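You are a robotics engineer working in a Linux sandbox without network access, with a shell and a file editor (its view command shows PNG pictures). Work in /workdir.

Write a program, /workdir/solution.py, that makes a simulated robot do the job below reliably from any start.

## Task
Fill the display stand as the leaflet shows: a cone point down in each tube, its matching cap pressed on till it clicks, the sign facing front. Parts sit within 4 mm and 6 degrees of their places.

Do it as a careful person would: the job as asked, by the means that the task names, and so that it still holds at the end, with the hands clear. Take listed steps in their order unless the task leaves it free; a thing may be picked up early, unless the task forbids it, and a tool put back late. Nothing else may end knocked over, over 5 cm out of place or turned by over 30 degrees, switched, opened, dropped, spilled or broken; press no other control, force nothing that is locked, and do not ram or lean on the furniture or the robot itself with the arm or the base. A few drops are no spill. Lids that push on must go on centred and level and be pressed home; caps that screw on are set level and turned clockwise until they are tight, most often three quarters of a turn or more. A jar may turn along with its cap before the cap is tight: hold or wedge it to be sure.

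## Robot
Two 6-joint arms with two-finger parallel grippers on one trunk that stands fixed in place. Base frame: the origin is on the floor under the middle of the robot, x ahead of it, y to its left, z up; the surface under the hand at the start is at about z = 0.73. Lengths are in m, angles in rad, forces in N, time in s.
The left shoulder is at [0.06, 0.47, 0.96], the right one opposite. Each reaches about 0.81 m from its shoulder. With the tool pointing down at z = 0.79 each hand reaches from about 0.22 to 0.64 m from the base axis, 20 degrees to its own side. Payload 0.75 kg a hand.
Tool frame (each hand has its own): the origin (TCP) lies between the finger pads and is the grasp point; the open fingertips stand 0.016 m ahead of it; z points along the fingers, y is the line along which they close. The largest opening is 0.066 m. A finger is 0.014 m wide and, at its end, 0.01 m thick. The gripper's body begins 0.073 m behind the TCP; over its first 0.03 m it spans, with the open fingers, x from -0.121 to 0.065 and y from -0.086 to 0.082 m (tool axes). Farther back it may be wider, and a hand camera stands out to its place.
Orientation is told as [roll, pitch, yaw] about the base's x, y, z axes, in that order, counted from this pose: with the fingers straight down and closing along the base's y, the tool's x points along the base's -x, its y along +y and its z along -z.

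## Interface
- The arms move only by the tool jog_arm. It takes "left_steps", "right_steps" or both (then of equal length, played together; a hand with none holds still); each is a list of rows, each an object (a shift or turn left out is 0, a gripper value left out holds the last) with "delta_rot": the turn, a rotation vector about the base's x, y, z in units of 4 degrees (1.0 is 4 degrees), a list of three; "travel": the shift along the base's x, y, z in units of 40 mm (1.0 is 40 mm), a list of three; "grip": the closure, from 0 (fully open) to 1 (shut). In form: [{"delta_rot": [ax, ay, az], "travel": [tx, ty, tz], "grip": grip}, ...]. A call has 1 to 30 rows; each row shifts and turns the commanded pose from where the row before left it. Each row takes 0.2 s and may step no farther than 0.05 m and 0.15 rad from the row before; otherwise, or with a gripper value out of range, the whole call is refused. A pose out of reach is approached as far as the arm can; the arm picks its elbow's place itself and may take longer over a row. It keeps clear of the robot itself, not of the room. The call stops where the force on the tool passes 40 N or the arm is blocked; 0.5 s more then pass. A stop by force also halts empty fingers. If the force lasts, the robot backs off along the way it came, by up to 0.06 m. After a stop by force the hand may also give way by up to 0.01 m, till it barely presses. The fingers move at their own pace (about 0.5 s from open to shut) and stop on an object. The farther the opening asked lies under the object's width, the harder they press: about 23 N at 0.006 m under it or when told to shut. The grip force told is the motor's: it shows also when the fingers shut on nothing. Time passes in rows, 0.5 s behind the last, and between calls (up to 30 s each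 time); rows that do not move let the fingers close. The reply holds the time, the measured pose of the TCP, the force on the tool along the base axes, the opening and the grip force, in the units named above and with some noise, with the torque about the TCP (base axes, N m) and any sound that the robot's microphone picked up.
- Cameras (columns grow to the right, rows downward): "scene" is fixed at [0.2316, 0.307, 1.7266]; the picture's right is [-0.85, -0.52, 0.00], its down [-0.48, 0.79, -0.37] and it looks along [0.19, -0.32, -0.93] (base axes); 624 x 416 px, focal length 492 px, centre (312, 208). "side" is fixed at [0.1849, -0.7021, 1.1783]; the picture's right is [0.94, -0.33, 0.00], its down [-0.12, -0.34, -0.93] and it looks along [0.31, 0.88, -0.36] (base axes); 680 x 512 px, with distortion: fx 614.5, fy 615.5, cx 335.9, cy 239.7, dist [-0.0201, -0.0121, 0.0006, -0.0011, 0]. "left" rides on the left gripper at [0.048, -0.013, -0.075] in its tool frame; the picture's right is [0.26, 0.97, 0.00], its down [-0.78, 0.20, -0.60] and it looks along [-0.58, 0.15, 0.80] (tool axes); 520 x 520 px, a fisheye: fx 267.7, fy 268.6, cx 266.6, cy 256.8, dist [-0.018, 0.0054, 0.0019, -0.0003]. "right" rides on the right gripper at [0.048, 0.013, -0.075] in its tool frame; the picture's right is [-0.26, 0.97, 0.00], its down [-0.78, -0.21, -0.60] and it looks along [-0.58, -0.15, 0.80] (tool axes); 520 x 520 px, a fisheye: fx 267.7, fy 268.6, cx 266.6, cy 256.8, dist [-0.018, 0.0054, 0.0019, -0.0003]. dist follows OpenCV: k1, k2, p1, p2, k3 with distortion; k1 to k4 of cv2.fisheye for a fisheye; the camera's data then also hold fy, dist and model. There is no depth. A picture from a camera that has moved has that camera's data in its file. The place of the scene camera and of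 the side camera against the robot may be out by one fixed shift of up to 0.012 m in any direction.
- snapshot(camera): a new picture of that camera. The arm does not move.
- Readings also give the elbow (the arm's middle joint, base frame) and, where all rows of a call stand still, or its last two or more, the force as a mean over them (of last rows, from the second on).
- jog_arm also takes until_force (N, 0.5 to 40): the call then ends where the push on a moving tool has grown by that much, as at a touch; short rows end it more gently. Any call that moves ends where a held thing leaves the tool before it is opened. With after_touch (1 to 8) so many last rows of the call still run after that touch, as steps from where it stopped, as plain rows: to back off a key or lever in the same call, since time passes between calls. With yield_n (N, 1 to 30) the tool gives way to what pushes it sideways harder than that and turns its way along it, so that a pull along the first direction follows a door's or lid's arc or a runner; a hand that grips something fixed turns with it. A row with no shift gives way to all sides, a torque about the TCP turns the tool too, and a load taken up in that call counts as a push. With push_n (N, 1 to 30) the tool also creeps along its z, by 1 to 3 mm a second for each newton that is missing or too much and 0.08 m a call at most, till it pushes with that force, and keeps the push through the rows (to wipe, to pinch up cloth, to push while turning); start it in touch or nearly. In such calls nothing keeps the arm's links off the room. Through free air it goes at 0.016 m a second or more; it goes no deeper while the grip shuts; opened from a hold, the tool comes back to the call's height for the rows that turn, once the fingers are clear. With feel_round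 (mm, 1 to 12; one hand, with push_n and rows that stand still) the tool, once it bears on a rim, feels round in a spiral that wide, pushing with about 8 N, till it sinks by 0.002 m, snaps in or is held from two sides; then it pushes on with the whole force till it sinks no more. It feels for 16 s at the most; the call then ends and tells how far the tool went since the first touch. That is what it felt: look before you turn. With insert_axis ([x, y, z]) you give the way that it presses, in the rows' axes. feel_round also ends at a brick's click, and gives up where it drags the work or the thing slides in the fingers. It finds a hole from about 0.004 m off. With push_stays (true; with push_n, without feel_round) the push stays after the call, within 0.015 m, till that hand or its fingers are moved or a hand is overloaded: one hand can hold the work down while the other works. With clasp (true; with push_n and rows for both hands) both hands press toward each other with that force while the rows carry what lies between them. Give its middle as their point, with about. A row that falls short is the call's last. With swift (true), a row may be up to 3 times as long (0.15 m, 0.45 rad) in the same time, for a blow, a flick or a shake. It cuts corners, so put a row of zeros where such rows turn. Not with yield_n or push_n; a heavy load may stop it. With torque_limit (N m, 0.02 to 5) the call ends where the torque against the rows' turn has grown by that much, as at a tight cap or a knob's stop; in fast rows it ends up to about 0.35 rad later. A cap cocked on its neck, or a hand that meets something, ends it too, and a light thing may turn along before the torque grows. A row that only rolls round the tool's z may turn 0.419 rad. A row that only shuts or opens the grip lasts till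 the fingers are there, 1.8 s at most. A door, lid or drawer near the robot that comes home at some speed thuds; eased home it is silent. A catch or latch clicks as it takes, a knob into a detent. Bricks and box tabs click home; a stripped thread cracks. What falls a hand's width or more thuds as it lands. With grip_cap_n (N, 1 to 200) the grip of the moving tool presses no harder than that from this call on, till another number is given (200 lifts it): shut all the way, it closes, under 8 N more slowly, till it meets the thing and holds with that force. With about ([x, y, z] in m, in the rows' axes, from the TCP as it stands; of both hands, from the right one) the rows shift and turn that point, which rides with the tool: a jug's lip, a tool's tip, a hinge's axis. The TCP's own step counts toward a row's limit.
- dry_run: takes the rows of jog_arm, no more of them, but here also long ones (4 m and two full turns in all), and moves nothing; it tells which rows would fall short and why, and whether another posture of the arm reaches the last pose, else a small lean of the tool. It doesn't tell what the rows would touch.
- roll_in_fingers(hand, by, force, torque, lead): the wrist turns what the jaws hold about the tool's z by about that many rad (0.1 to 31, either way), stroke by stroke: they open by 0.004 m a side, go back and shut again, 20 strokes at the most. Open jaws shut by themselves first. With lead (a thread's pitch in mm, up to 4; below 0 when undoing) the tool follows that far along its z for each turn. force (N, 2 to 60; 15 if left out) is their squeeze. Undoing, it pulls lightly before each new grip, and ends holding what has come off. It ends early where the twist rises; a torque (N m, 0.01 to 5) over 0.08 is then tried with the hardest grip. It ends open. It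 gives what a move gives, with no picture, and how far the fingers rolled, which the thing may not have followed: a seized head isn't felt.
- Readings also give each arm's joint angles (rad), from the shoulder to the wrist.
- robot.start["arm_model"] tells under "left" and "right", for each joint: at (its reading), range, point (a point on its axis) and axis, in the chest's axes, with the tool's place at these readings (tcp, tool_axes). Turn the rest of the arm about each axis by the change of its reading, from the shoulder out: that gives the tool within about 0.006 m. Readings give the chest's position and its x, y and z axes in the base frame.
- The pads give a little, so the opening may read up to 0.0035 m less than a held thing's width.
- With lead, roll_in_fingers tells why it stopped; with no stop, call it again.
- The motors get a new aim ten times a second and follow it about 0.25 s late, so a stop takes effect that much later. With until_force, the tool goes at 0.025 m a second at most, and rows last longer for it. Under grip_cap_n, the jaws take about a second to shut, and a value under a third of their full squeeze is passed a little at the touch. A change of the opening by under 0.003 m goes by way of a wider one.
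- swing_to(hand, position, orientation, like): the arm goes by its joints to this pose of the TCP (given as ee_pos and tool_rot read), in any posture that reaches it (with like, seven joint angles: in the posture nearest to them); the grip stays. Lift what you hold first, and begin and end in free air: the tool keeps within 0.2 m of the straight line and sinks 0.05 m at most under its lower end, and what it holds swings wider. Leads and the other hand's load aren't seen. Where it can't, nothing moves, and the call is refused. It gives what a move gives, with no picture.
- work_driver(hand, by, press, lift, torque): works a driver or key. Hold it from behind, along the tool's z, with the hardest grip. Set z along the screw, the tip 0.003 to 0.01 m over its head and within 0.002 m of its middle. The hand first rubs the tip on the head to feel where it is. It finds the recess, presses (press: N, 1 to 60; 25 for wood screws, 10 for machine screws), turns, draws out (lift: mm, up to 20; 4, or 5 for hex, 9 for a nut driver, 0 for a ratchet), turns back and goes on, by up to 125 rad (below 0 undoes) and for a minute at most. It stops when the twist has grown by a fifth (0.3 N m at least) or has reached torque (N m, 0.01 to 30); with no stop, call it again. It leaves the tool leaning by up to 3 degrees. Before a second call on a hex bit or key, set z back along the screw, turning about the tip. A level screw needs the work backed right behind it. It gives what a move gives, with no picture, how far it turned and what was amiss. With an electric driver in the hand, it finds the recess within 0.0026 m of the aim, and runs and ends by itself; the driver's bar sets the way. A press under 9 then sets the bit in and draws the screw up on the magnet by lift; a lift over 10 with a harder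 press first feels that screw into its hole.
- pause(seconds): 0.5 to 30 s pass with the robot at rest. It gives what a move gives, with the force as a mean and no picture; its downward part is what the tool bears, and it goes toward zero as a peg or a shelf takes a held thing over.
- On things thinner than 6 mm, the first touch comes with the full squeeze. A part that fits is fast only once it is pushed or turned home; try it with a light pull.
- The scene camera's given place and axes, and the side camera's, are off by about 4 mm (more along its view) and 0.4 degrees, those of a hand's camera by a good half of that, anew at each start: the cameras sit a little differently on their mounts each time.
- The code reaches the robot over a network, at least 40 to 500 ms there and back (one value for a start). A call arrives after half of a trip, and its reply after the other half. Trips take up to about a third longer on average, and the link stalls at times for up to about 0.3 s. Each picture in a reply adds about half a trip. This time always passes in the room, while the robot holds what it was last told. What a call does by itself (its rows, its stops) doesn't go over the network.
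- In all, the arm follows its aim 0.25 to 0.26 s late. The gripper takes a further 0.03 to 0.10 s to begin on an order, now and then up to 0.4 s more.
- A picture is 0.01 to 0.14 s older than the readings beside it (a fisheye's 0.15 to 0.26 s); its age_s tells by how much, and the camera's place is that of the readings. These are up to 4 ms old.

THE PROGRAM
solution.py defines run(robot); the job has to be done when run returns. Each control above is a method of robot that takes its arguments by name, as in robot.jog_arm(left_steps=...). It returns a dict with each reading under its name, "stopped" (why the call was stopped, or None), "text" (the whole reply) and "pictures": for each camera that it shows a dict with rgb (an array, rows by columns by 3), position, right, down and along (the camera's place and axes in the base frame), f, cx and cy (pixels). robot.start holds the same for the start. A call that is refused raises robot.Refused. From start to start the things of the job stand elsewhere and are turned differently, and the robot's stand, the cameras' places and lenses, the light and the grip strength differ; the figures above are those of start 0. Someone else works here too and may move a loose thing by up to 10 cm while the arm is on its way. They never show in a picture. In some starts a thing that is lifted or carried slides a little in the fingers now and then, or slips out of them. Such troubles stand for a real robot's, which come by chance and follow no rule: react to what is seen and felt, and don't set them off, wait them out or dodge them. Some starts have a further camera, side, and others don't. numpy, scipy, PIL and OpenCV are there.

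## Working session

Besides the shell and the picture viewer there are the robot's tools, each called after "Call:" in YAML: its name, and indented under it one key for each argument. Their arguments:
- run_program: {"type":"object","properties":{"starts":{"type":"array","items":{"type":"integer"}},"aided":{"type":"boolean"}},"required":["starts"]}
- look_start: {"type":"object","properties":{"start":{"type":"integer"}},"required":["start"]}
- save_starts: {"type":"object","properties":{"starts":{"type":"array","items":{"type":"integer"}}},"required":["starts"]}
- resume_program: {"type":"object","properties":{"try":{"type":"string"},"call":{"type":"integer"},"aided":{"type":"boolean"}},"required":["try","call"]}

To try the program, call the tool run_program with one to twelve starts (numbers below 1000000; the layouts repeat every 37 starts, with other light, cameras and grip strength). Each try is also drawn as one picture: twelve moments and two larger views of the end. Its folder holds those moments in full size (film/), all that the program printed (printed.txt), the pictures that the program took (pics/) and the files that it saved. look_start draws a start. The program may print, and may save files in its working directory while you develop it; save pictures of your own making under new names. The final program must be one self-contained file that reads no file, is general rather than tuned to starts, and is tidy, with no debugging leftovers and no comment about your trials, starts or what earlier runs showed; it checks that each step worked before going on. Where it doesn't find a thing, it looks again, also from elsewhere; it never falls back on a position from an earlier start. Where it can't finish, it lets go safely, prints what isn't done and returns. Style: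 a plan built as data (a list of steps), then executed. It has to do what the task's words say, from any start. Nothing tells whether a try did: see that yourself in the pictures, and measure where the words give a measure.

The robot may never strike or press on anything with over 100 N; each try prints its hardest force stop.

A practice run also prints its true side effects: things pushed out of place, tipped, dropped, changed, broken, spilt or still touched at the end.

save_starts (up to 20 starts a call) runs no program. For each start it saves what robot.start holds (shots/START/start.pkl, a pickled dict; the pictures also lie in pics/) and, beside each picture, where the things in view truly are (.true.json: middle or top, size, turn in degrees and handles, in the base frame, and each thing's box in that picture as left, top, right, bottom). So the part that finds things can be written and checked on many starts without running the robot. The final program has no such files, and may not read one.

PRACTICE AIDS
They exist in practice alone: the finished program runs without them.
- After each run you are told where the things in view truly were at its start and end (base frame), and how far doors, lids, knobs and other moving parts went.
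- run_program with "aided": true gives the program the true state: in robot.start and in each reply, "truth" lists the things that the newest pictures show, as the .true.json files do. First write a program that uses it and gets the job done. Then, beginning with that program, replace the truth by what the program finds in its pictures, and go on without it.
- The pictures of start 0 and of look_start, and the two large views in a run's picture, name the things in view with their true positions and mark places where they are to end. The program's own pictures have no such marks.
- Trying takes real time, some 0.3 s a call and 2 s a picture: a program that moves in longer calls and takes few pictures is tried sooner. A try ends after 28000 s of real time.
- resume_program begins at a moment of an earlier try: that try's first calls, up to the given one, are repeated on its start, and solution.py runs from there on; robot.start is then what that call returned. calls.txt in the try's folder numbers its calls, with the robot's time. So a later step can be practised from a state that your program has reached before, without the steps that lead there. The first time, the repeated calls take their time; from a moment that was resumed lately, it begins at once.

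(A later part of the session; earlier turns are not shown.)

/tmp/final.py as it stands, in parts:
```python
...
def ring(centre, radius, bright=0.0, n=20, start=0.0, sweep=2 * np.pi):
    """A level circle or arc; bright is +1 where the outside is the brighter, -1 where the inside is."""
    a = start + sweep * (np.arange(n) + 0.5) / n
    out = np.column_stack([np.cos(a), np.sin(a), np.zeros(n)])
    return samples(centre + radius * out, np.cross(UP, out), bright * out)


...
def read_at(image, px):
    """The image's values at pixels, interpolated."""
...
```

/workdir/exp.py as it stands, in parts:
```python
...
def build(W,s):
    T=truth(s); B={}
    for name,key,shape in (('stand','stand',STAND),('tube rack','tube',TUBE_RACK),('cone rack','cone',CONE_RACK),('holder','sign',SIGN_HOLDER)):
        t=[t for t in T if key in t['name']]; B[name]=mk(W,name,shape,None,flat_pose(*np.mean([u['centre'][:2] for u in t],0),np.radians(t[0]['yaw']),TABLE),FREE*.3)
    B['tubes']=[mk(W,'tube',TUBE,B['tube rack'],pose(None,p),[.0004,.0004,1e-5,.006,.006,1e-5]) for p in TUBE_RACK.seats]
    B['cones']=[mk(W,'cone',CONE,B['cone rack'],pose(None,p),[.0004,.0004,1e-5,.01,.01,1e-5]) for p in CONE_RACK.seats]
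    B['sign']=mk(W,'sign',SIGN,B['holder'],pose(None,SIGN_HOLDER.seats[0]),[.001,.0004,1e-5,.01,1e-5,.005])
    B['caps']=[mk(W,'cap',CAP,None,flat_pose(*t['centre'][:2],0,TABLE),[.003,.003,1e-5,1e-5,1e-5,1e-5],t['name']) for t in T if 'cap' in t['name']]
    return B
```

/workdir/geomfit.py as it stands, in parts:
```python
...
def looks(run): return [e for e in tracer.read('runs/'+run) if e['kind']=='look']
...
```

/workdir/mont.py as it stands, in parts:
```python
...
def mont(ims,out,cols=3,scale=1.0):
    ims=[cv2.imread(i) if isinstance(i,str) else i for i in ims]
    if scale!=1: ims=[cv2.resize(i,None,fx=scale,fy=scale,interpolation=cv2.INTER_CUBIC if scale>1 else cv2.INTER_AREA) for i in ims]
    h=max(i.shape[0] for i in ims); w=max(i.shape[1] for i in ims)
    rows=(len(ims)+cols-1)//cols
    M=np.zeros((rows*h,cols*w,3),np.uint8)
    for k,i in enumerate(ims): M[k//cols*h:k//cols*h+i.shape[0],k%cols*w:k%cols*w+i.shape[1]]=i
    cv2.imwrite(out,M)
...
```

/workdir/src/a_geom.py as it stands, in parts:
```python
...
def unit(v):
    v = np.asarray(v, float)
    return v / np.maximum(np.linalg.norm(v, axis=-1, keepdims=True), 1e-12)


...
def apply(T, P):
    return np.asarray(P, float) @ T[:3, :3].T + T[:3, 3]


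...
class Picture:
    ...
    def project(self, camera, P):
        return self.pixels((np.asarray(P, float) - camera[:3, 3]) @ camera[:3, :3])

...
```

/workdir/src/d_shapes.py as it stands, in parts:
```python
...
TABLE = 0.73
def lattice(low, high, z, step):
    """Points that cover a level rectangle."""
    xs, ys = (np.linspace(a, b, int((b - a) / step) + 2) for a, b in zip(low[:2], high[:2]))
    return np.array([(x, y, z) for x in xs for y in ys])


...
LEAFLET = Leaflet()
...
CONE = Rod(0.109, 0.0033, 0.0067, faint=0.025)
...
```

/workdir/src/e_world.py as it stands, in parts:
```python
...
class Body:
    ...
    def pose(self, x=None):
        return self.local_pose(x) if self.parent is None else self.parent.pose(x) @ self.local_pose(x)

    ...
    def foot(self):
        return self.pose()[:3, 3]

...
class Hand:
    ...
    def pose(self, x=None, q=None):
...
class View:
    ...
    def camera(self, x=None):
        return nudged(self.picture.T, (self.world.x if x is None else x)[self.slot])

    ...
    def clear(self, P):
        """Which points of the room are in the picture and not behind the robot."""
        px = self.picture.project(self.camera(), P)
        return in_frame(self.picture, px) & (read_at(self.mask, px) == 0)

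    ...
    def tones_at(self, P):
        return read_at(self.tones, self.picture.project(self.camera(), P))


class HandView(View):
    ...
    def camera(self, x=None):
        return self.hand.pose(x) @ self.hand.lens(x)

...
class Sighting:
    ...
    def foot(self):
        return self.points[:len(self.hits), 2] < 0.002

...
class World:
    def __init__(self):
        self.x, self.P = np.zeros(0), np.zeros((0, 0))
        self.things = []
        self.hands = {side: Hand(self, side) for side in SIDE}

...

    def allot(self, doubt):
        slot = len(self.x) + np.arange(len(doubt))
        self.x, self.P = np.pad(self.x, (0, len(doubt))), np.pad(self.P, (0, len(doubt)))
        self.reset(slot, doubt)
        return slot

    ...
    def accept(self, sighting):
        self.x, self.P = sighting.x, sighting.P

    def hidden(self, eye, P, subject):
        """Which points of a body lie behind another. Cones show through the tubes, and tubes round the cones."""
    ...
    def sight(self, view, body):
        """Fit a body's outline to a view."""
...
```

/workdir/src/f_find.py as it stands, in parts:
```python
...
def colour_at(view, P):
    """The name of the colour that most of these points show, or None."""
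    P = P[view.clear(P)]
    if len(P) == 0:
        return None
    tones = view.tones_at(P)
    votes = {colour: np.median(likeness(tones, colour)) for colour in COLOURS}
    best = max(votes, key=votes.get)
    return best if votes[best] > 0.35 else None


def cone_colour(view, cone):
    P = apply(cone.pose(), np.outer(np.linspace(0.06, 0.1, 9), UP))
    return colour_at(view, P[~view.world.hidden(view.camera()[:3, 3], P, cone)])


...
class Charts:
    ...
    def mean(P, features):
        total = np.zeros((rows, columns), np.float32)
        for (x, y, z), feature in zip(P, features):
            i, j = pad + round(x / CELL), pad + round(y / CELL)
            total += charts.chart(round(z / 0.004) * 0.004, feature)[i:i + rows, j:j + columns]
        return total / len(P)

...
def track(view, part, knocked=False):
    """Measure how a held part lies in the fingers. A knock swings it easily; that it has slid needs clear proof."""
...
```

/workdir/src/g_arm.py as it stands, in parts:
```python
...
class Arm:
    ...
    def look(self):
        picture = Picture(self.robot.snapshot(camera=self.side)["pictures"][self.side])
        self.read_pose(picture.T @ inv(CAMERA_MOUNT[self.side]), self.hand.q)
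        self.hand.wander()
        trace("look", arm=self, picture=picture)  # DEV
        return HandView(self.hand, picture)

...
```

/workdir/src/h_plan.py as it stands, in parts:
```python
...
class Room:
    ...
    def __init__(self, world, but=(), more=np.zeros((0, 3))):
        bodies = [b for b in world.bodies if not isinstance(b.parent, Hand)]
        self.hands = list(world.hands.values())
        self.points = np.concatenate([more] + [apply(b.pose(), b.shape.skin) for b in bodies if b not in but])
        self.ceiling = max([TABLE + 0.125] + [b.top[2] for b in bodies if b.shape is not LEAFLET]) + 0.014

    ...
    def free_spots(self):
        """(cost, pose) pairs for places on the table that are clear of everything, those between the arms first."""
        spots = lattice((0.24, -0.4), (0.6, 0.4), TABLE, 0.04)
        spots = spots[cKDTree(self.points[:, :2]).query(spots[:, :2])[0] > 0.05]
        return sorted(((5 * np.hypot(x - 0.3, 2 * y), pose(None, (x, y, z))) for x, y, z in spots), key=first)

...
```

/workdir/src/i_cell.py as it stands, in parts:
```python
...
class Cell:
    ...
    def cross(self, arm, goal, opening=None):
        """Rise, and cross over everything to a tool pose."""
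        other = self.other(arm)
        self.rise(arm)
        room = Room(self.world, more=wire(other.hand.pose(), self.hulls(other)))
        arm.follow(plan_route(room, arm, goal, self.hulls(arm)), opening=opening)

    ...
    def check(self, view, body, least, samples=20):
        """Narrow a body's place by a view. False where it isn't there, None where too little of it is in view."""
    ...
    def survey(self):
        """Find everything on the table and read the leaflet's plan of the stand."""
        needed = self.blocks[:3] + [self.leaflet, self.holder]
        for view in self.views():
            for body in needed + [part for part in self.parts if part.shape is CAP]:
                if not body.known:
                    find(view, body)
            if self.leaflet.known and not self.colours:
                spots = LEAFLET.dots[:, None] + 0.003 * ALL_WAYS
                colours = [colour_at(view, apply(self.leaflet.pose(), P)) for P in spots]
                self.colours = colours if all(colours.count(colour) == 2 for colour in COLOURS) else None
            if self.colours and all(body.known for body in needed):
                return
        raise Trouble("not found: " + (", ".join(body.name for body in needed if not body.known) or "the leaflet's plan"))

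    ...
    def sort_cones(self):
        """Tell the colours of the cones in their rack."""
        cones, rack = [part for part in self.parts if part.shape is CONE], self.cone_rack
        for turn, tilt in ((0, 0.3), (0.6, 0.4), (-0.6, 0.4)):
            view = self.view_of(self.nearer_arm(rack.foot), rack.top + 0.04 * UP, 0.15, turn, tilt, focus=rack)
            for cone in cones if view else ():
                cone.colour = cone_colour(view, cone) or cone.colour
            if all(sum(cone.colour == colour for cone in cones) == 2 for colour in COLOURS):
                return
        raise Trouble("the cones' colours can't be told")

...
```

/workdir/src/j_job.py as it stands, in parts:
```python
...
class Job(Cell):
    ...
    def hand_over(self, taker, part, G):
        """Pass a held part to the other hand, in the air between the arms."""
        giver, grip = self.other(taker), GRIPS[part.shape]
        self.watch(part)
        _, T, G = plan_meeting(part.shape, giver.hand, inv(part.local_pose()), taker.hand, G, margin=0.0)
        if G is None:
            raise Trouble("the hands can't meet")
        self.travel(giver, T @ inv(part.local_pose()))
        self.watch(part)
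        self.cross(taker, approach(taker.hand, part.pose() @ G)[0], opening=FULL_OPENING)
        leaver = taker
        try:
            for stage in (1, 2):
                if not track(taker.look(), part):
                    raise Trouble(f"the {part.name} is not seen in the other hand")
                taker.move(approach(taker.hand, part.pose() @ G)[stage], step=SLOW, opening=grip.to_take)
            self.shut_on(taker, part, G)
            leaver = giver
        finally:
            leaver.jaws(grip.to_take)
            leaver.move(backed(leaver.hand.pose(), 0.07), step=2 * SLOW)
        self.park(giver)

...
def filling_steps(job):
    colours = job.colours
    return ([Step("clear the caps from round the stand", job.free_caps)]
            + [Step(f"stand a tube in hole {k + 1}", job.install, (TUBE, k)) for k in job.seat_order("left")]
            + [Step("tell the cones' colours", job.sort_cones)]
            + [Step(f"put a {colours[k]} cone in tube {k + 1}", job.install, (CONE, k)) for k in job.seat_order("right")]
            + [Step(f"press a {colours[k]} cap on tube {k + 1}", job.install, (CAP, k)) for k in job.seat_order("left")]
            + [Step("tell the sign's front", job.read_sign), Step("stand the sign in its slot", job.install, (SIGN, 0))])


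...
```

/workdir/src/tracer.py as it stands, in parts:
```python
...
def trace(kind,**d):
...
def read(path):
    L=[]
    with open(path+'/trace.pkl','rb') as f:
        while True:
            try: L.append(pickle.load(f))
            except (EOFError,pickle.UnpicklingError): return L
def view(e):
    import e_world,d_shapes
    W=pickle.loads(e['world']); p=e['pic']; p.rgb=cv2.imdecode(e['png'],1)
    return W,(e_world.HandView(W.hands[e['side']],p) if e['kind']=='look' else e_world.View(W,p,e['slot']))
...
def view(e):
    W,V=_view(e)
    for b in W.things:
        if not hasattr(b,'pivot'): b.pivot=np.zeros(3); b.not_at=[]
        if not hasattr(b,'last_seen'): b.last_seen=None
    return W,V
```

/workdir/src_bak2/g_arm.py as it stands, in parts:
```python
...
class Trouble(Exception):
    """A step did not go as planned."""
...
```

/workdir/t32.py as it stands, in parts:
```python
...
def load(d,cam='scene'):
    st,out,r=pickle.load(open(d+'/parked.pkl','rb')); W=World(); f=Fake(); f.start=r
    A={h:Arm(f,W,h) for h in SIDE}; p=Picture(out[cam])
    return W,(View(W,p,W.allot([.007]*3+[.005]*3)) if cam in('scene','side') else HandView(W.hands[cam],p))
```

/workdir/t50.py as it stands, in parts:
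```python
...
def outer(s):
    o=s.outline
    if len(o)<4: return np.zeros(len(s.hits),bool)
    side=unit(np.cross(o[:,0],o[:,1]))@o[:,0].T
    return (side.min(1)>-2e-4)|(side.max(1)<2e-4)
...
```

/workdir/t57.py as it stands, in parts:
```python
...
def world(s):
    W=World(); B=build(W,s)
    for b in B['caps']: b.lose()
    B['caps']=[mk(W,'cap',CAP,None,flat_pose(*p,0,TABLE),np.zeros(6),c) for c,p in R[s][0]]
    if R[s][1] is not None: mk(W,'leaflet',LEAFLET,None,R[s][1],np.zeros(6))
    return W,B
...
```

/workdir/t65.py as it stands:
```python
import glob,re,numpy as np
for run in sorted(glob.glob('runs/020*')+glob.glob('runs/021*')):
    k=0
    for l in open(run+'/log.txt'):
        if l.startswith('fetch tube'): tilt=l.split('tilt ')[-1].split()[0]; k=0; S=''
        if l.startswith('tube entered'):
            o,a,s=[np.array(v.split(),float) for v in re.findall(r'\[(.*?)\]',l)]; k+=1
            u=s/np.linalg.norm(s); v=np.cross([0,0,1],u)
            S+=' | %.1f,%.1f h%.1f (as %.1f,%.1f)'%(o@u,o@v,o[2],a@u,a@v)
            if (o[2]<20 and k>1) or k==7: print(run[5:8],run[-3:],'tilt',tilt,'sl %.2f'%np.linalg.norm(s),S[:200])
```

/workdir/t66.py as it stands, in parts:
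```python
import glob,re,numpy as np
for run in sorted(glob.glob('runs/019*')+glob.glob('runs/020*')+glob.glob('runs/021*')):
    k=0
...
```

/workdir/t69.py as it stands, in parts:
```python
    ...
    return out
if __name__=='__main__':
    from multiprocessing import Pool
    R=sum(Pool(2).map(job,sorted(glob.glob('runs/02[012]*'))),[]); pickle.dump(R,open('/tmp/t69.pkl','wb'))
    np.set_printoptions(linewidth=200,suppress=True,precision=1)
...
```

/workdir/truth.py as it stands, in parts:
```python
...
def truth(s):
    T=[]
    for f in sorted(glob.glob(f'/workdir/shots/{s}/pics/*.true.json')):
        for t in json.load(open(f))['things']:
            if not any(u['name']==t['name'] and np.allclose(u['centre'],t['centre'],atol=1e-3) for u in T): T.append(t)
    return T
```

View /workdir/v/m1.png

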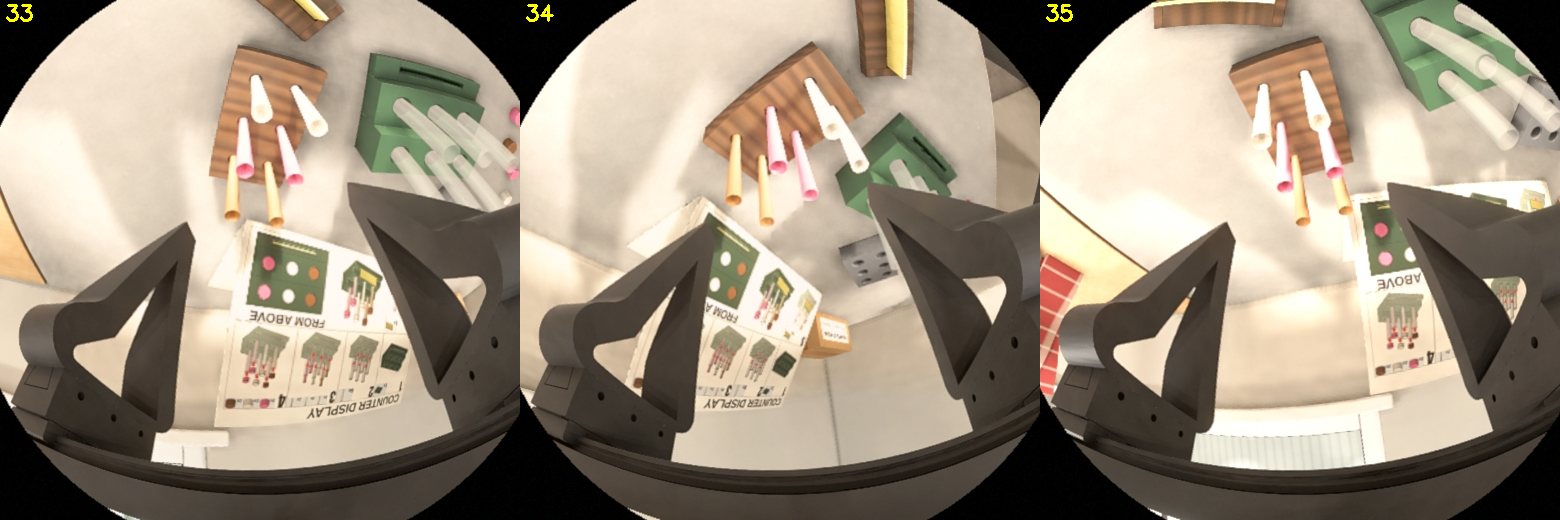

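```bash
cd /workdir; cat > t71.py <<'E'
from exp import *
import tracer,builtins,pickle
builtins.trace=lambda *a,**k:None
seen={}
for run in sorted(glob.glob('runs/019*')+glob.glob('runs/02[012]*')): seen[int(run.split('start')[1])%37]=run
ims=[]
for k,run in sorted(seen.items()):
    Lg=[]
    with open(run+'/trace.pkl','rb') as f:
        while len(Lg)<4:
            e=pickle.load(f)
            if e['kind'] in('look','room'): Lg.append(e)
    _,V=tracer.view(Lg[0]); W,_=tracer.view(next(e for e in Lg if e['kind']=='look'))
    xs,ys=np.arange(.85,.1,-.004),np.arange(.55,-.55,-.004)
    P=np.dstack([*np.meshgrid(xs,ys,indexing='ij'),np.full((len(xs),len(ys)),TABLE)])
    im=read_at(V.picture.rgb,V.picture.project(V.camera(),P))[...,::-1].copy()
    pts=np.concatenate([apply(b.pose(),b.shape.skin) for b in W.bodies if b.shape is not LEAFLET])
    lo,hi=pts.min(0),pts.max(0); f=lambda x,y:(int((.55-y)/.004),int((.85-x)/.004))
    cv2.rectangle(im,f(*lo[:2]),f(*hi[:2]),(0,0,255),1); cv2.putText(im,'%d %.2f'%(k,lo[0]),(3,14),0,.5,(0,255,255),1); ims.append(im)
print(len(ims)); mont(ims,'v/m.png',6)
E
python t71.py
```

```text
37
```

View /workdir/v/m.png

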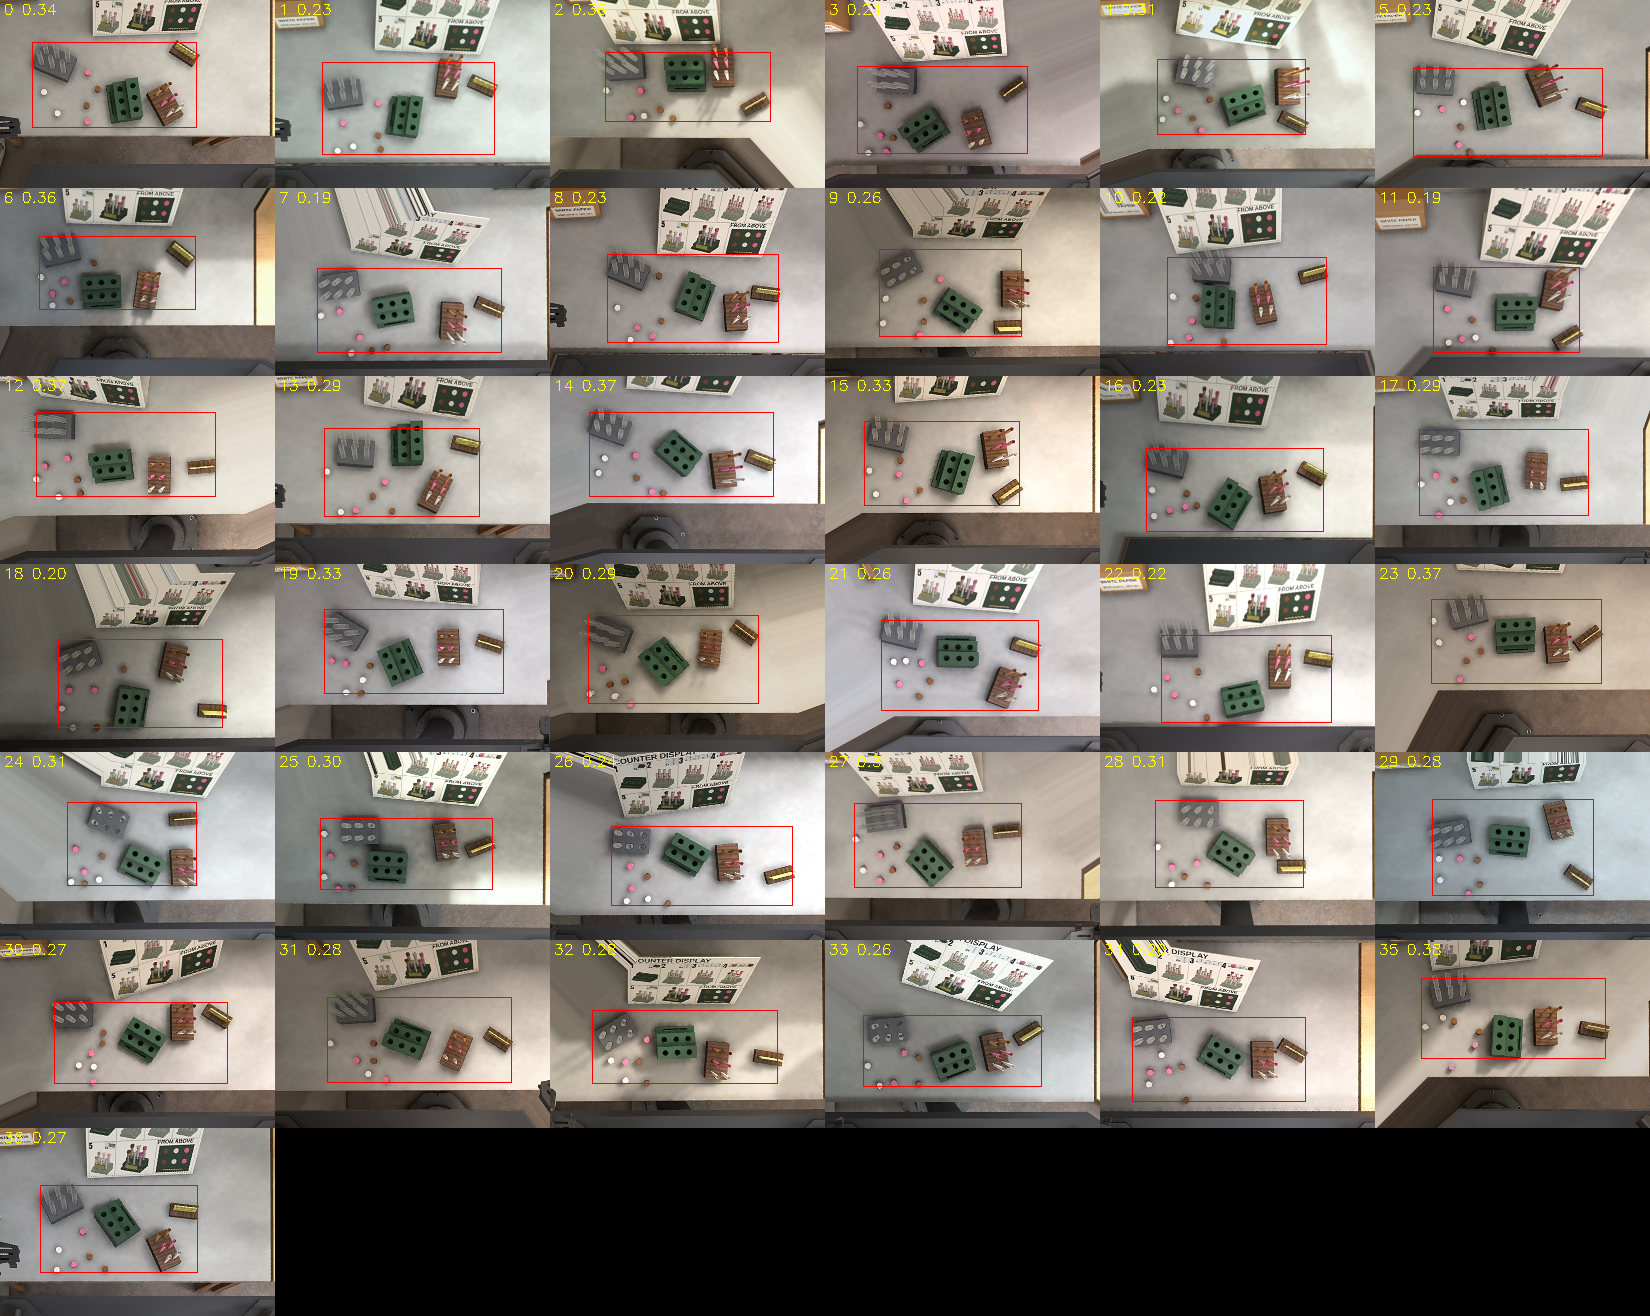

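```bash
cd /workdir; cat > t72.py <<'E'
from exp import *
import tracer,builtins,pickle
builtins.trace=lambda *a,**k:None
def job(run):
    L=tracer.read(run); out=[]; step=''; truth=None; looks=[]
    for i,e in enumerate(L):
        if e['kind']=='note' and e['text'].startswith('=='): step=e['text']
        if e['kind']=='look':
            if 'tell the cones' in step and len(looks)<3: looks.append(('rack',e))
            if 'cone in tube' in step:
                if truth is None: truth=[b.colour for b in pickle.loads(e['world']).things]
                nxt=next((x for x in L[i+1:] if x['kind'] in('look','note')),None)
                if nxt and nxt['kind']=='note' and nxt['text'].startswith('=='): looks.append(('in',e))
    if truth is None and run.endswith('152') and looks:
        W=pickle.loads(looks[0][1]['world']); truth=[None if b.name!='cone' else 'white' if b.foot[0]<.47 else 'pink' if b.foot[0]<.52 else 'brown' for b in W.things]
    if truth is None: return []
    for kind,e in looks:
        W,V=tracer.view(e)
        for b in W.bodies:
            if b.name==('cone rack' if kind=='rack' else 'stand'): W.accept(W.sight(V,b))
        eye=V.camera()[:3,3]; h=W.hands[e['side']].pose()[:3,3]
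        cs=[b for b in W.bodies if b.name=='cone']
        if kind=='in': cs=[min([c for c in cs if c.parent.name=='tube'],key=lambda c:np.linalg.norm(c.top-h))]
        for c in cs:
            s=W.sight(V,c); x=W.x
            if s.share>.6 and len(s.hits)>15: W.x=s.x
            side=unit(np.cross(UP,apply(inv(c.pose()),eye)))
            Z,S=np.meshgrid(np.linspace(.06,.109,11),np.linspace(-.7,.7,5),indexing='ij')
            P=apply(c.pose(),Z[...,None]*UP+(S*np.interp(Z,(0,CONE.height),(CONE.r_foot,CONE.r_top)))[...,None]*side)
            ok=~W.hidden(eye,P,c)&V.clear(P); W.x=x
            out.append(dict(run=run[5:8]+run[-3:],n=e['n'],kind=kind,colour=truth[W.things.index(c)],ok=ok,tones=V.tones_at(P),rgb=read_at(V.picture.rgb,V.picture.project(V.camera(),P)),share=s.share,contour=s.contour_share,N=len(s.hits),surprise=s.surprise,hits=s.hits,z=s.points[:len(s.hits),2]))
    return out
if __name__=='__main__':
    from multiprocessing import Pool
    R=sum(Pool(2).map(job,sorted(glob.glob('runs/019*')+glob.glob('runs/02[012]*'))),[]); pickle.dump(R,open('/tmp/t72.pkl','wb')); print(len(R))
E
python t72.py; cat > t73.py <<'E'
from exp import *
import pickle
R=pickle.load(open('/tmp/t72.pkl','rb'))
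np.set_printoptions(precision=2,suppress=True,linewidth=200)
for kind in('rack','in'):
  for col in COLOURS:
    F=[]
    for r in R:
        if r['kind']==kind and r['colour']==col and r['ok'].sum()>10:
            t=r['tones'][r['ok']]; a,b=t[:,0]-(t[:,1]+t[:,2])/2,.866*(t[:,1]-t[:,2])
            k=np.argsort(-(t[:,0]-t[:,1:].min(1)))[:len(t)//3]
            F.append([a.mean(),b.mean(),a[k].mean(),b[k].mean(),np.arctan2(b[k].mean(),a[k].mean()),(t[:,0]-t[:,1:].min(1))[k].mean(),t.mean(),r['share'],r['contour']])
    F=np.array(F); print(kind,col,len(F)); print(np.percentile(F,[0,1,5,50,95,99,100],axis=0).T)
E
python t73.py
```

```text
520
rack brown 90
[[ 0.15  0.15  0.24  0.55  0.62  0.64  0.66]
 [ 0.18  0.19  0.25  0.38  0.42  0.43  0.46]
 [ 0.36  0.38  0.51  0.63  0.71  0.77  0.8 ]
 [ 0.3   0.31  0.38  0.43  0.51  0.54  0.57]
 [ 0.58  0.58  0.59  0.61  0.65  0.69  0.69]
 [ 0.53  0.56  0.74  0.88  1.    1.08  1.13]
 [-0.81 -0.81 -0.71 -0.51 -0.12 -0.05  0.01]
 [ 0.65  0.66  0.75  0.95  1.    1.    1.  ]
 [ 0.64  0.66  0.76  0.95  1.    1.    1.  ]]
rack white 90
[[-0.12 -0.12 -0.1   0.01  0.05  0.06  0.06]
 [-0.07 -0.07 -0.05  0.01  0.03  0.04  0.04]
 [-0.08 -0.07 -0.03  0.05  0.08  0.09  0.09]
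 [-0.04 -0.03  0.    0.04  0.06  0.06  0.07]
 [-2.91 -2.88  0.37  0.63  1.16  2.54  3.1 ]
 [-0.05 -0.04 -0.    0.07  0.12  0.13  0.13]
 [-0.01 -0.    0.05  0.16  0.4   0.5   0.5 ]
 [ 0.75  0.81  0.9   0.96  1.    1.    1.  ]
 [ 0.75  0.82  0.92  0.98  1.    1.    1.  ]]
rack pink 90
[[ 0.02  0.02  0.06  0.44  0.51  0.52  0.53]
 [-0.23 -0.23 -0.22 -0.2  -0.14 -0.12 -0.12]
 [ 0.25  0.3   0.42  0.55  0.62  0.65  0.68]
 [-0.29 -0.28 -0.27 -0.24 -0.2  -0.18 -0.18]
 [-0.61 -0.55 -0.46 -0.41 -0.37 -0.37 -0.36]
 [ 0.36  0.4   0.53  0.69  0.77  0.8   0.84]
 [-0.4  -0.37 -0.34 -0.15  0.09  0.22  0.23]
 [ 0.7   0.7   0.79  0.96  1.    1.    1.  ]
 [ 0.72  0.75  0.83  0.98  1.    1.    1.  ]]
in brown 82
[[-0.04  0.12  0.27  0.32  0.38  0.41  0.42]
 [ 0.04  0.11  0.16  0.21  0.26  0.28  0.29]
 [-0.03  0.22  0.38  0.47  0.64  0.78  0.88]
 [ 0.04  0.16  0.24  0.31  0.46  0.55  0.66]
 [ 0.53  0.55  0.56  0.58  0.62  0.96  2.29]
 [-0.01  0.31  0.52  0.65  0.9   1.1   1.26]
 [-0.85 -0.78 -0.52 -0.33 -0.08 -0.04  0.  ]
 [ 0.58  0.6   0.66  0.84  0.95  0.98  0.98]
 [ 0.55  0.62  0.68  0.87  0.97  0.98  0.99]]
in white 84
[[-0.04 -0.02 -0.    0.02  0.06  0.09  0.12]
 [-0.   -0.    0.01  0.03  0.05  0.07  0.11]
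 [-0.    0.01  0.02  0.06  0.11  0.12  0.16]
 [ 0.01  0.02  0.03  0.05  0.08  0.1   0.12]
 [ 0.44  0.48  0.55  0.68  0.92  1.27  1.73]
 [ 0.01  0.03  0.04  0.08  0.14  0.17  0.23]
 [-0.6  -0.49 -0.41  0.04  0.3   0.36  0.36]
 [ 0.54  0.61  0.71  0.95  1.    1.    1.  ]
 [ 0.52  0.58  0.68  0.96  1.    1.    1.  ]]
in pink 84
[[ 0.25  0.26  0.3   0.35  0.41  0.44  0.45]
 [-0.19 -0.18 -0.18 -0.14 -0.11 -0.11 -0.1 ]
 [ 0.35  0.36  0.38  0.52  0.7   0.75  0.77]
 [-0.33 -0.32 -0.3  -0.21 -0.15 -0.14 -0.14]
 [-0.5  -0.46 -0.44 -0.38 -0.34 -0.3  -0.29]
 [ 0.45  0.45  0.48  0.63  0.88  0.94  0.94]
 [-0.74 -0.72 -0.64 -0.16  0.08  0.15  0.15]
 [ 0.64  0.7   0.73  0.89  1.    1.    1.  ]
 [ 0.61  0.68  0.72  0.9   1.    1.    1.  ]]
```

```bash
cd /workdir; grep -c "heard thud" runs/02[012]*/log.txt runs/019*/log.txt | grep -v ":0"; grep -h "^down" runs/02[12]*/log.txt | python -c "
import sys,re,numpy as np
A=np.array([re.findall(r'\[(.*?)\]',l)[0].split() for l in sys.stdin],float); print(len(A),np.percentile(A[:,2],[0,1,5,50,95,99,100]))"; python - <<'E'
import glob,re,numpy as np
D=[]
for run in sorted(glob.glob('/workdir/runs/02[012]*')):
    L=open(run+'/log.txt').read().splitlines()
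    for i,l in enumerate(L):
        if l.startswith('jaws') or l.startswith('   jaws'):
            w=float(l.split()[1])
            if w<25: w0=w
        if l.startswith('down'):
            w1=float(L[i-1].split(' w')[-1]); D.append((round(w1-w0,1),run[-12:],l,w0))
D.sort(); print(len(D),D[:6],D[-6:])
E
```

```text
runs/020_start134/log.txt:1
runs/022_start134/log.txt:1
runs/022_start170/log.txt:1
runs/022_start171/log.txt:2
258 [-2.1   -1.243 -0.3    0.9    2.7    3.515  7.9  ]
384 [(-1.3, '022_start170', 'down [3.2 4.2 7.9] (t442)', 11.4), (-0.7, '022_start167', 'down [1.1 1.  2.5] (t297)', 12.7), (-0.6, '020_start124', 'down [ 2.6 -2.8  5.1] (t103)', 18.2), (-0.5, '020_start131', 'down [ 0.  -0.1  1.3] (t156)', 18.2), (-0.5, '021_start157', 'down [0.7 0.7 0.2] (t376)', 12.0), (-0.4, '020_start124', 'down [-0.  -1.   1.8] (t331)', 18.2)] [(0.3, '020_start147', 'down [0.5 0.2 0.6] (t84)', 17.8), (0.3, '021_start159', 'down [ 1.3 -1.8  2.3] (t265)', 18.1), (0.4, '020_start129', 'down [ 0.9 -0.9  1.2] (t96)', 17.6), (0.4, '021_start153', 'down [0.2 0.7 1.4] (t195)', 17.6), (0.5, '022_start163', 'down [0.4 0.4 0.4] (t433)', 11.8), (0.6, '020_start148', 'down [ 0.3 -0.7  0.9] (t250)', 17.5)]
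```

```bash
cd /workdir; sed -i "s/glob.glob('runs\/020\*')+glob.glob('runs\/021\*')/glob.glob('runs\/022*')/" t65.py; sed -i "s/o\[2\]<20 and/o[2]<22.3 and/; s/S\[:200\]/S[:260]/" t65.py; python t65.py; grep -n -A60 "== stand a tube in hole 4" runs/022_start165/log.txt | grep -v "stand 0\|rack 0\|rack 1" | cut -c1-150 | head -70
```

```text
022 134 tilt 50 sl 0.70  | -1.7,-0.8 h24.7 (as 2.4,-0.5) | -1.3,-1.1 h25.1 (as 3.6,-0.7) | -3.1,-1.1 h25.4 (as 1.2,-0.2) | 0.4,0.5 h18.5 (as 3.0,0.7)
022 163 tilt 15 sl 0.39  | -3.7,0.5 h25.2 (as 2.3,-0.8) | -0.2,-0.9 h19.3 (as 3.4,-1.2)
022 163 tilt 30 sl 0.54  | -3.3,-0.1 h25.1 (as 2.3,-0.6) | 0.4,0.9 h19.6 (as 3.4,-0.9)
022 164 tilt 15 sl 0.39  | -3.3,-1.2 h25.2 (as 2.3,-0.6) | 0.4,-0.7 h17.3 (as 3.5,-0.9)
022 164 tilt 15 sl 0.39  | -4.5,1.6 h27.3 (as 2.3,-0.6) | -4.0,1.1 h25.8 (as 3.5,-0.9) | -4.0,-0.8 h24.6 (as 1.2,-0.3) | 0.0,-1.2 h18.8 (as 3.0,0.5)
022 165 tilt 10 sl 0.33  | -2.2,-0.2 h24.8 (as 2.1,-1.1) | -1.2,-1.5 h24.2 (as 3.2,-1.7) | -0.9,-0.8 h18.6 (as 1.1,-0.6)
022 165 tilt 15 sl 0.39  | -3.2,-0.4 h24.6 (as 2.3,-0.8) | -0.2,-0.7 h18.4 (as 3.3,-1.2)
022 165 tilt 20 sl 0.44  | -3.6,0.1 h25.0 (as 2.3,-0.7) | -0.4,-0.9 h21.8 (as 3.5,-1.1)
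022 165 tilt 20 sl 0.43  | -3.7,0.7 h25.1 (as 2.3,-0.7) | -3.8,-0.6 h25.3 (as 3.4,-1.0) | -6.8,0.2 h25.8 (as 1.1,-0.3) | -3.9,0.1 h24.8 (as 3.0,0.4) | -4.9,-0.2 h25.2 (as 2.3,-2.0) | -3.6,0.1 h24.8 (as 4.6,-1.4) | -6.5,0.4 h25.7 (as 0.0,0.0)
022 170 tilt 15 sl 0.42  | -4.6,0.8 h28.0 (as 2.4,-0.1) | -2.8,0.7 h27.4 (as 3.6,-0.2) | -0.9,0.1 h17.6 (as 1.2,-0.1)
022 170 tilt 20 sl 0.46  | -2.6,-0.8 h26.0 (as 2.4,-0.1) | 0.3,-1.1 h19.7 (as 3.5,-0.1)
022 170 tilt 20 sl 0.46  | -5.2,-0.0 h27.3 (as 2.4,-0.2) | 0.9,-0.8 h18.0 (as 3.6,-0.3)
022 172 tilt 25 sl 0.51  | -3.1,0.1 h25.3 (as 2.4,-0.3) | -4.4,-1.5 h28.1 (as 3.6,-0.5) | -5.2,-0.9 h26.6 (as 1.2,-0.2) | 1.0,0.1 h17.2 (as 3.0,1.0)
022 173 tilt 15 sl 0.39  | -5.3,1.5 h26.5 (as 2.4,-0.3) | -3.8,0.7 h26.7 (as 3.6,-0.4) | 0.4,0.4 h17.3 (as 1.2,-0.1)
226:== stand a tube in hole 4 (t209)
227-fetch tube cost 0.14 left tilt 20 at [ -0.   0. 103.] (t209)
228-   move l t211 miss -0.7 -0.4 0.3 w32.6
229-   move l t214 miss -0.1 1.5 -0.6 w32.6
230-  look 32 left
232-    tube 0.90(0.93)/60 s0.7 x 0.0 0.1 -0.0 -2.0 0.2 -0.0
233-   move l t217 miss 0.6 -0.5 1.1 w32.6
234-   jaws 18.0 F 20.1
235-   move l t222 miss -0.1 0.3 -0.5 w18.0
236-   move l t226 miss 0.5 -0.0 0.9 w18.0
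237-  look 33 left
239-    tube 0.84(0.86)/64 s0.9 x -0.5 0.1 0.7 -1.7 -1.5 -0.0
240-   move l t228 miss 0.0 0.6 1.2 w18.0
241-  look 34 left
243-    tube 0.97(0.98)/63 s0.4 x -0.7 0.1 0.8 -1.8 -2.9 -0.0
244-   move l t232 miss 2.1 -1.8 8.4 T w18.0
245-tube entered [ 2.6 -2.7 25.1] mouth 27.8 inside 16.8 aside [-1.5  1.9  0. ] slant [-0.35  0.25  0.  ] (t232)
246-   move l t233 miss -1.8 -0.8 -0.8 w17.8
247-  look 35 left
249-    tube 0.59(0.61)/63 s1.1 x -0.7 0.1 0.9 -1.3 -1.8 0.0
250-    SWUNG [ 3.  0. -2. -2. 30.  1.] tube 0.97(0.98)/65 s1.1 x -0.4 0.0 0.3 2.3 29.8 -0.0
251-   move l t236 miss 2.7 -1.6 8.6 T w17.6
252-tube entered [ 3.4 -1.7 25.3] mouth 27.8 inside 16.8 aside [-2.2  2.8  0. ] slant [-0.35  0.25  0.  ] (t236)
253-   move l t238 miss -0.3 -0.1 0.5 w17.6
254-  look 36 left
256-    tube 0.53(0.56)/64 s1.2 x -0.8 -0.0 0.5 2.8 28.9 0.0
257-    SWUNG [ 4. -0. -2.  1. 40. -0.] tube 0.94(0.95)/64 s1.1 x -0.3 -0.0 0.1 -1.2 40.2 0.0
258-   move l t241 miss 3.7 -2.3 9.1 T w17.8
259-tube entered [ 5.4 -4.1 25.8] mouth 27.8 inside 16.8 aside [-0.7  0.9  0. ] slant [-0.35  0.25  0.  ] (t241)
260-   move l t243 miss 0.6 1.2 -0.2 w17.7
261-  look 37 left
263-    tube 0.55(0.56)/64 s0.8 x -0.1 0.0 -0.0 -0.5 41.0 0.0
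264-    SWUNG [ 6.  0. -3. -4. 63.  2.] tube 0.88(0.91)/73 s1.7 x -0.1 0.1 0.1 3.9 63.4 -0.0
265-   move l t246 miss 3.1 -1.5 8.1 T w17.8
266-tube entered [ 3.1 -2.3 24.8] mouth 27.8 inside 16.8 aside [-2.7  1.4  0. ] slant [-0.35  0.25  0.  ] (t246)
267-   move l t248 miss 1.5 0.3 -0.7 w18.0
268-  look 38 left
270-    tube 0.73(0.77)/73 s1.0 x -0.4 0.1 0.4 4.3 60.7 0.0
271-    SWUNG [ 2. -0. -1.  2. 16. -1.] tube 0.86(0.86)/73 s0.6 x -0.3 -0.0 -0.1 -2.0 16.1 0.0
272-   move l t251 miss 2.4 -2.5 8.4 T w18.0
273-tube entered [ 4.1 -2.7 25.2] mouth 27.8 inside 16.8 aside [-0.7  3.  -0. ] slant [-0.35  0.25  0.  ] (t251)
274-   move l t253 miss -0.5 -0.2 -0.8 w18.0
275-  look 39 left
277-    tube 0.55(0.59)/73 s1.7 x -0.4 0.0 -0.0 -1.8 17.7 0.0
278-    SWUNG [ 3. -0. -2.  0. 31. -0.] tube 0.89(0.90)/73 s1.0 x -0.5 -0.0 0.1 -0.3 30.7 0.0
279-   move l t256 miss 2.6 -2.5 8.0 T w18.0
280-tube entered [ 2.9 -2.2 24.8] mouth 27.8 inside 16.8 aside [-2.9  3.8  0. ] slant [-0.35  0.25  0.  ] (t256)
281-   move l t258 miss 0.4 -0.1 0.3 w17.6
282-  look 40 left
284-    tube 0.71(0.77)/73 s1.1 x -0.6 0.0 0.3 -0.1 29.1 0.0
285-    SWUNG [ 2. -0. -1.  2. 18. -1.] tube 0.89(0.89)/73 s0.7 x -0.3 0.0 0.1 -2.1 18.1 -0.0
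286-   move l t261 miss 3.7 -2.2 9.0 T w17.6
```

```bash
cd /workdir; python - <<'E'
def sub(f,a,b):
    s=open(f).read(); assert s.count(a)==1,(f,a,s.count(a)); open(f,'w').write(s.replace(a,b))
F='src/f_find.py'; J='src/j_job.py'; I='src/i_cell.py'; H='src/h_plan.py'; E='src/e_world.py'; G='src/g_arm.py'
sub(F,'''    """The name of the colour that most of these points show, or None."""
    P = P[view.clear(P)]
    if len(P) == 0:
        return None
    tones = view.tones_at(P)
''','''    """The name of the colour that these points show, or None. Glare bleaches it, so the reddest third of them decides."""
    P = P[view.clear(P)]
    if len(P) < 9:
        return None
    tones = view.tones_at(P)
    tones = tones[np.argsort(tones[:, 1:].min(1) - tones[:, 0])[:len(P) // 3]]
''')
sub(F,'''    P = apply(cone.pose(), np.outer(np.linspace(0.06, 0.1, 9), UP))
    return''','''    P = apply(cone.pose(), np.concatenate([ring(z * UP, 0.035 * z, n=6)[:, 0] for z in np.linspace(0.06, CONE.height, 9)]))
    return''')
# table area
sub(H,'''        self.hands = list(world.hands.values())
''','''        self.hands, self.table = list(world.hands.values()), world.table
''')
sub(H,'''        spots = lattice((0.24, -0.4), (0.6, 0.4), TABLE, 0.04)
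''','''        spots = lattice(np.maximum(self.table[0] + 0.02, (0.24, -0.4)), self.table[1] - 0.02, TABLE, 0.035)
''')
sub(E,'''        self.things = []
''','''        self.things, self.table = [], None
''')
sub(E,'''    def allot(self, doubt):''','''    def note_table(self):
        """The table is sure to reach as far as the things that stand on it."""
        P = np.concatenate([apply(body.pose(), body.shape.skin) for body in self.bodies if body.shape is not LEAFLET])
        self.table = np.array([P.min(0)[:2], P.max(0)[:2]])

    def allot(self, doubt):''')
sub(I,'''            if self.colours and all(body.known for body in needed):
                return
''','''            if self.colours and all(body.known for body in needed):
                return self.world.note_table()
''')
sub(J,'''                if not track(taker.look(), part):
                    raise Trouble(f"the {part.name} is not seen in the other hand")
''','''                track(taker.look(), part)
''')
E
cat > t74.py <<'E'
from exp import *
import tracer,builtins,pickle,collections
builtins.trace=lambda *a,**k:None
def job(run):
    L=tracer.read(run); out=[]; step=''; truth=None; looks=[]
    for i,e in enumerate(L):
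        if e['kind']=='note' and e['text'].startswith('=='): step=e['text']
        if e['kind']=='room' and e['n']==0: room=e
        if e['kind']=='look':
            if 'tell the cones' in step and len(looks)<3: looks.append(('rack',e))
            if 'cone in tube' in step:
                if truth is None: truth=[b.colour for b in pickle.loads(e['world']).things]
                nxt=next((x for x in L[i+1:] if x['kind'] in('look','note')),None)
                if nxt and nxt['kind']=='note' and nxt['text'].startswith('=='): looks.append(('in',e))
    if truth is None and run.endswith('152') and looks:
        W=pickle.loads(looks[0][1]['world']); truth=[None if b.name!='cone' else 'white' if b.foot[0]<.47 else 'pink' if b.foot[0]<.52 else 'brown' for b in W.things]
    if truth is None: return []
    for kind,e in looks:
        W,V=tracer.view(e)
        for b in W.bodies:
            if b.name==('cone rack' if kind=='rack' else 'stand'): W.accept(W.sight(V,b))
        h=W.hands[e['side']].pose()[:3,3]
        cs=[b for b in W.bodies if b.name=='cone']
        if kind=='in': cs=[min([c for c in cs if c.parent.name=='tube'],key=lambda c:np.linalg.norm(c.top-h))]
        for c in cs:
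            s=W.sight(V,c)
            if kind=='in' and s.contour_share>.55 and s.surprise<5 and len(s.hits)>=20: W.accept(s)
            out.append((kind,truth[W.things.index(c)],cone_colour(V,c),run[5:8]+run[-3:],e['n'],round(s.contour_share,2)))
    return out
if __name__=='__main__':
    from multiprocessing import Pool
    R=sum(Pool(2).map(job,sorted(glob.glob('runs/019*')+glob.glob('runs/02[012]*'))),[])
    print(collections.Counter(r[:3] for r in R)); print([r for r in R if r[1]!=r[2] or (r[0]=='in' and r[5]<.66)])
E
python t74.py
```

```text
Counter({('rack', 'white', 'white'): 90, ('rack', 'brown', 'brown'): 90, ('rack', 'pink', 'pink'): 86, ('in', 'pink', 'pink'): 84, ('in', 'white', 'white'): 82, ('in', 'brown', 'brown'): 81, ('in', 'white', 'brown'): 2, ('rack', 'pink', 'white'): 2, ('rack', 'pink', None): 2, ('in', 'brown', 'white'): 1})
[('in', 'brown', 'brown', '019102', 44, np.float64(0.65)), ('in', 'white', 'white', '019104', 65, np.float64(0.59)), ('in', 'pink', 'pink', '019107', 50, np.float64(0.61)), ('in', 'white', 'brown', '020131', 54, np.float64(0.9)), ('in', 'white', 'brown', '020145', 59, np.float64(0.89)), ('in', 'brown', 'brown', '021154', 39, np.float64(0.63)), ('in', 'white', 'white', '021154', 64, np.float64(0.52)), ('rack', 'pink', 'white', '022152', 33, np.float64(0.94)), ('rack', 'pink', None, '022152', 34, np.float64(0.95)), ('rack', 'pink', None, '022152', 34, np.float64(0.92)), ('rack', 'pink', 'white', '022152', 35, np.float64(0.83)), ('in', 'brown', 'white', '022170', 76, np.float64(0.55)), ('in', 'brown', 'brown', '022173', 40, np.float64(0.63))]
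```

```bash
cd /workdir; python - <<'E'
def sub(f,a,b):
    s=open(f).read(); assert s.count(a)==1,(f,a,s.count(a)); open(f,'w').write(s.replace(a,b))
F='src/f_find.py'; I='src/i_cell.py'
sub(F,'''    P = apply(cone.pose(), np.concatenate([ring(z * UP, 0.035 * z, n=6)[:, 0] for z in np.linspace(0.06, CONE.height, 9)]))
''','''    flank = [ring(z * UP, 0.043 * z, n=6) for z in np.linspace(0.07, 0.1, 5)]
    hollow = [ring(CONE.height * UP, radius, n=8) for radius in (0.0015, 0.004)]
    P = apply(cone.pose(), np.concatenate(flank + hollow)[:, 0])
''')
sub(I,'''            for cone in cones if view else ():
''','''            for cone in cones if view else ():
                self.check(view, cone, 0.6)
''')
E
sed -i "s/if kind=='in' and s.contour_share>.55/if s.contour_share>.55/" t74.py; python t74.py
```

```text
Counter({('rack', 'white', 'white'): 90, ('rack', 'pink', 'pink'): 90, ('rack', 'brown', 'brown'): 90, ('in', 'pink', 'pink'): 84, ('in', 'brown', 'brown'): 81, ('in', 'white', 'white'): 68, ('in', 'white', 'brown'): 16, ('in', 'brown', 'white'): 1})
[('in', 'brown', 'brown', '019102', 44, np.float64(0.65)), ('in', 'white', 'white', '019104', 65, np.float64(0.59)), ('in', 'white', 'brown', '019106', 61, np.float64(1.0)), ('in', 'pink', 'pink', '019107', 50, np.float64(0.61)), ('in', 'white', 'brown', '019108', 45, np.float64(0.69)), ('in', 'white', 'brown', '019108', 63, np.float64(0.89)), ('in', 'white', 'brown', '020118', 73, np.float64(0.88)), ('in', 'white', 'brown', '020121', 72, np.float64(0.97)), ('in', 'white', 'brown', '020123', 56, np.float64(0.93)), ('in', 'white', 'brown', '020124', 60, np.float64(0.95)), ('in', 'white', 'brown', '020131', 54, np.float64(0.9)), ('in', 'white', 'brown', '020145', 59, np.float64(0.89)), ('in', 'white', 'brown', '020145',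 77, np.float64(0.85)), ('in', 'white', 'brown', '020147', 52, np.float64(0.9)), ('in', 'white', 'brown', '021121', 63, np.float64(0.76)), ('in', 'brown', 'brown', '021154', 39, np.float64(0.63)), ('in', 'white', 'white', '021154', 64, np.float64(0.52)), ('in', 'white', 'brown', '022132', 45, np.float64(0.89)), ('in', 'white', 'brown', '022134', 51, np.float64(0.99)), ('in', 'white', 'brown', '022134', 69, np.float64(1.0)), ('in', 'white', 'brown', '022163', 46, np.float64(0.95)), ('in', 'brown', 'white', '022170', 76, np.float64(0.55)), ('in', 'brown', 'brown', '022173', 40, np.float64(0.63))]
```

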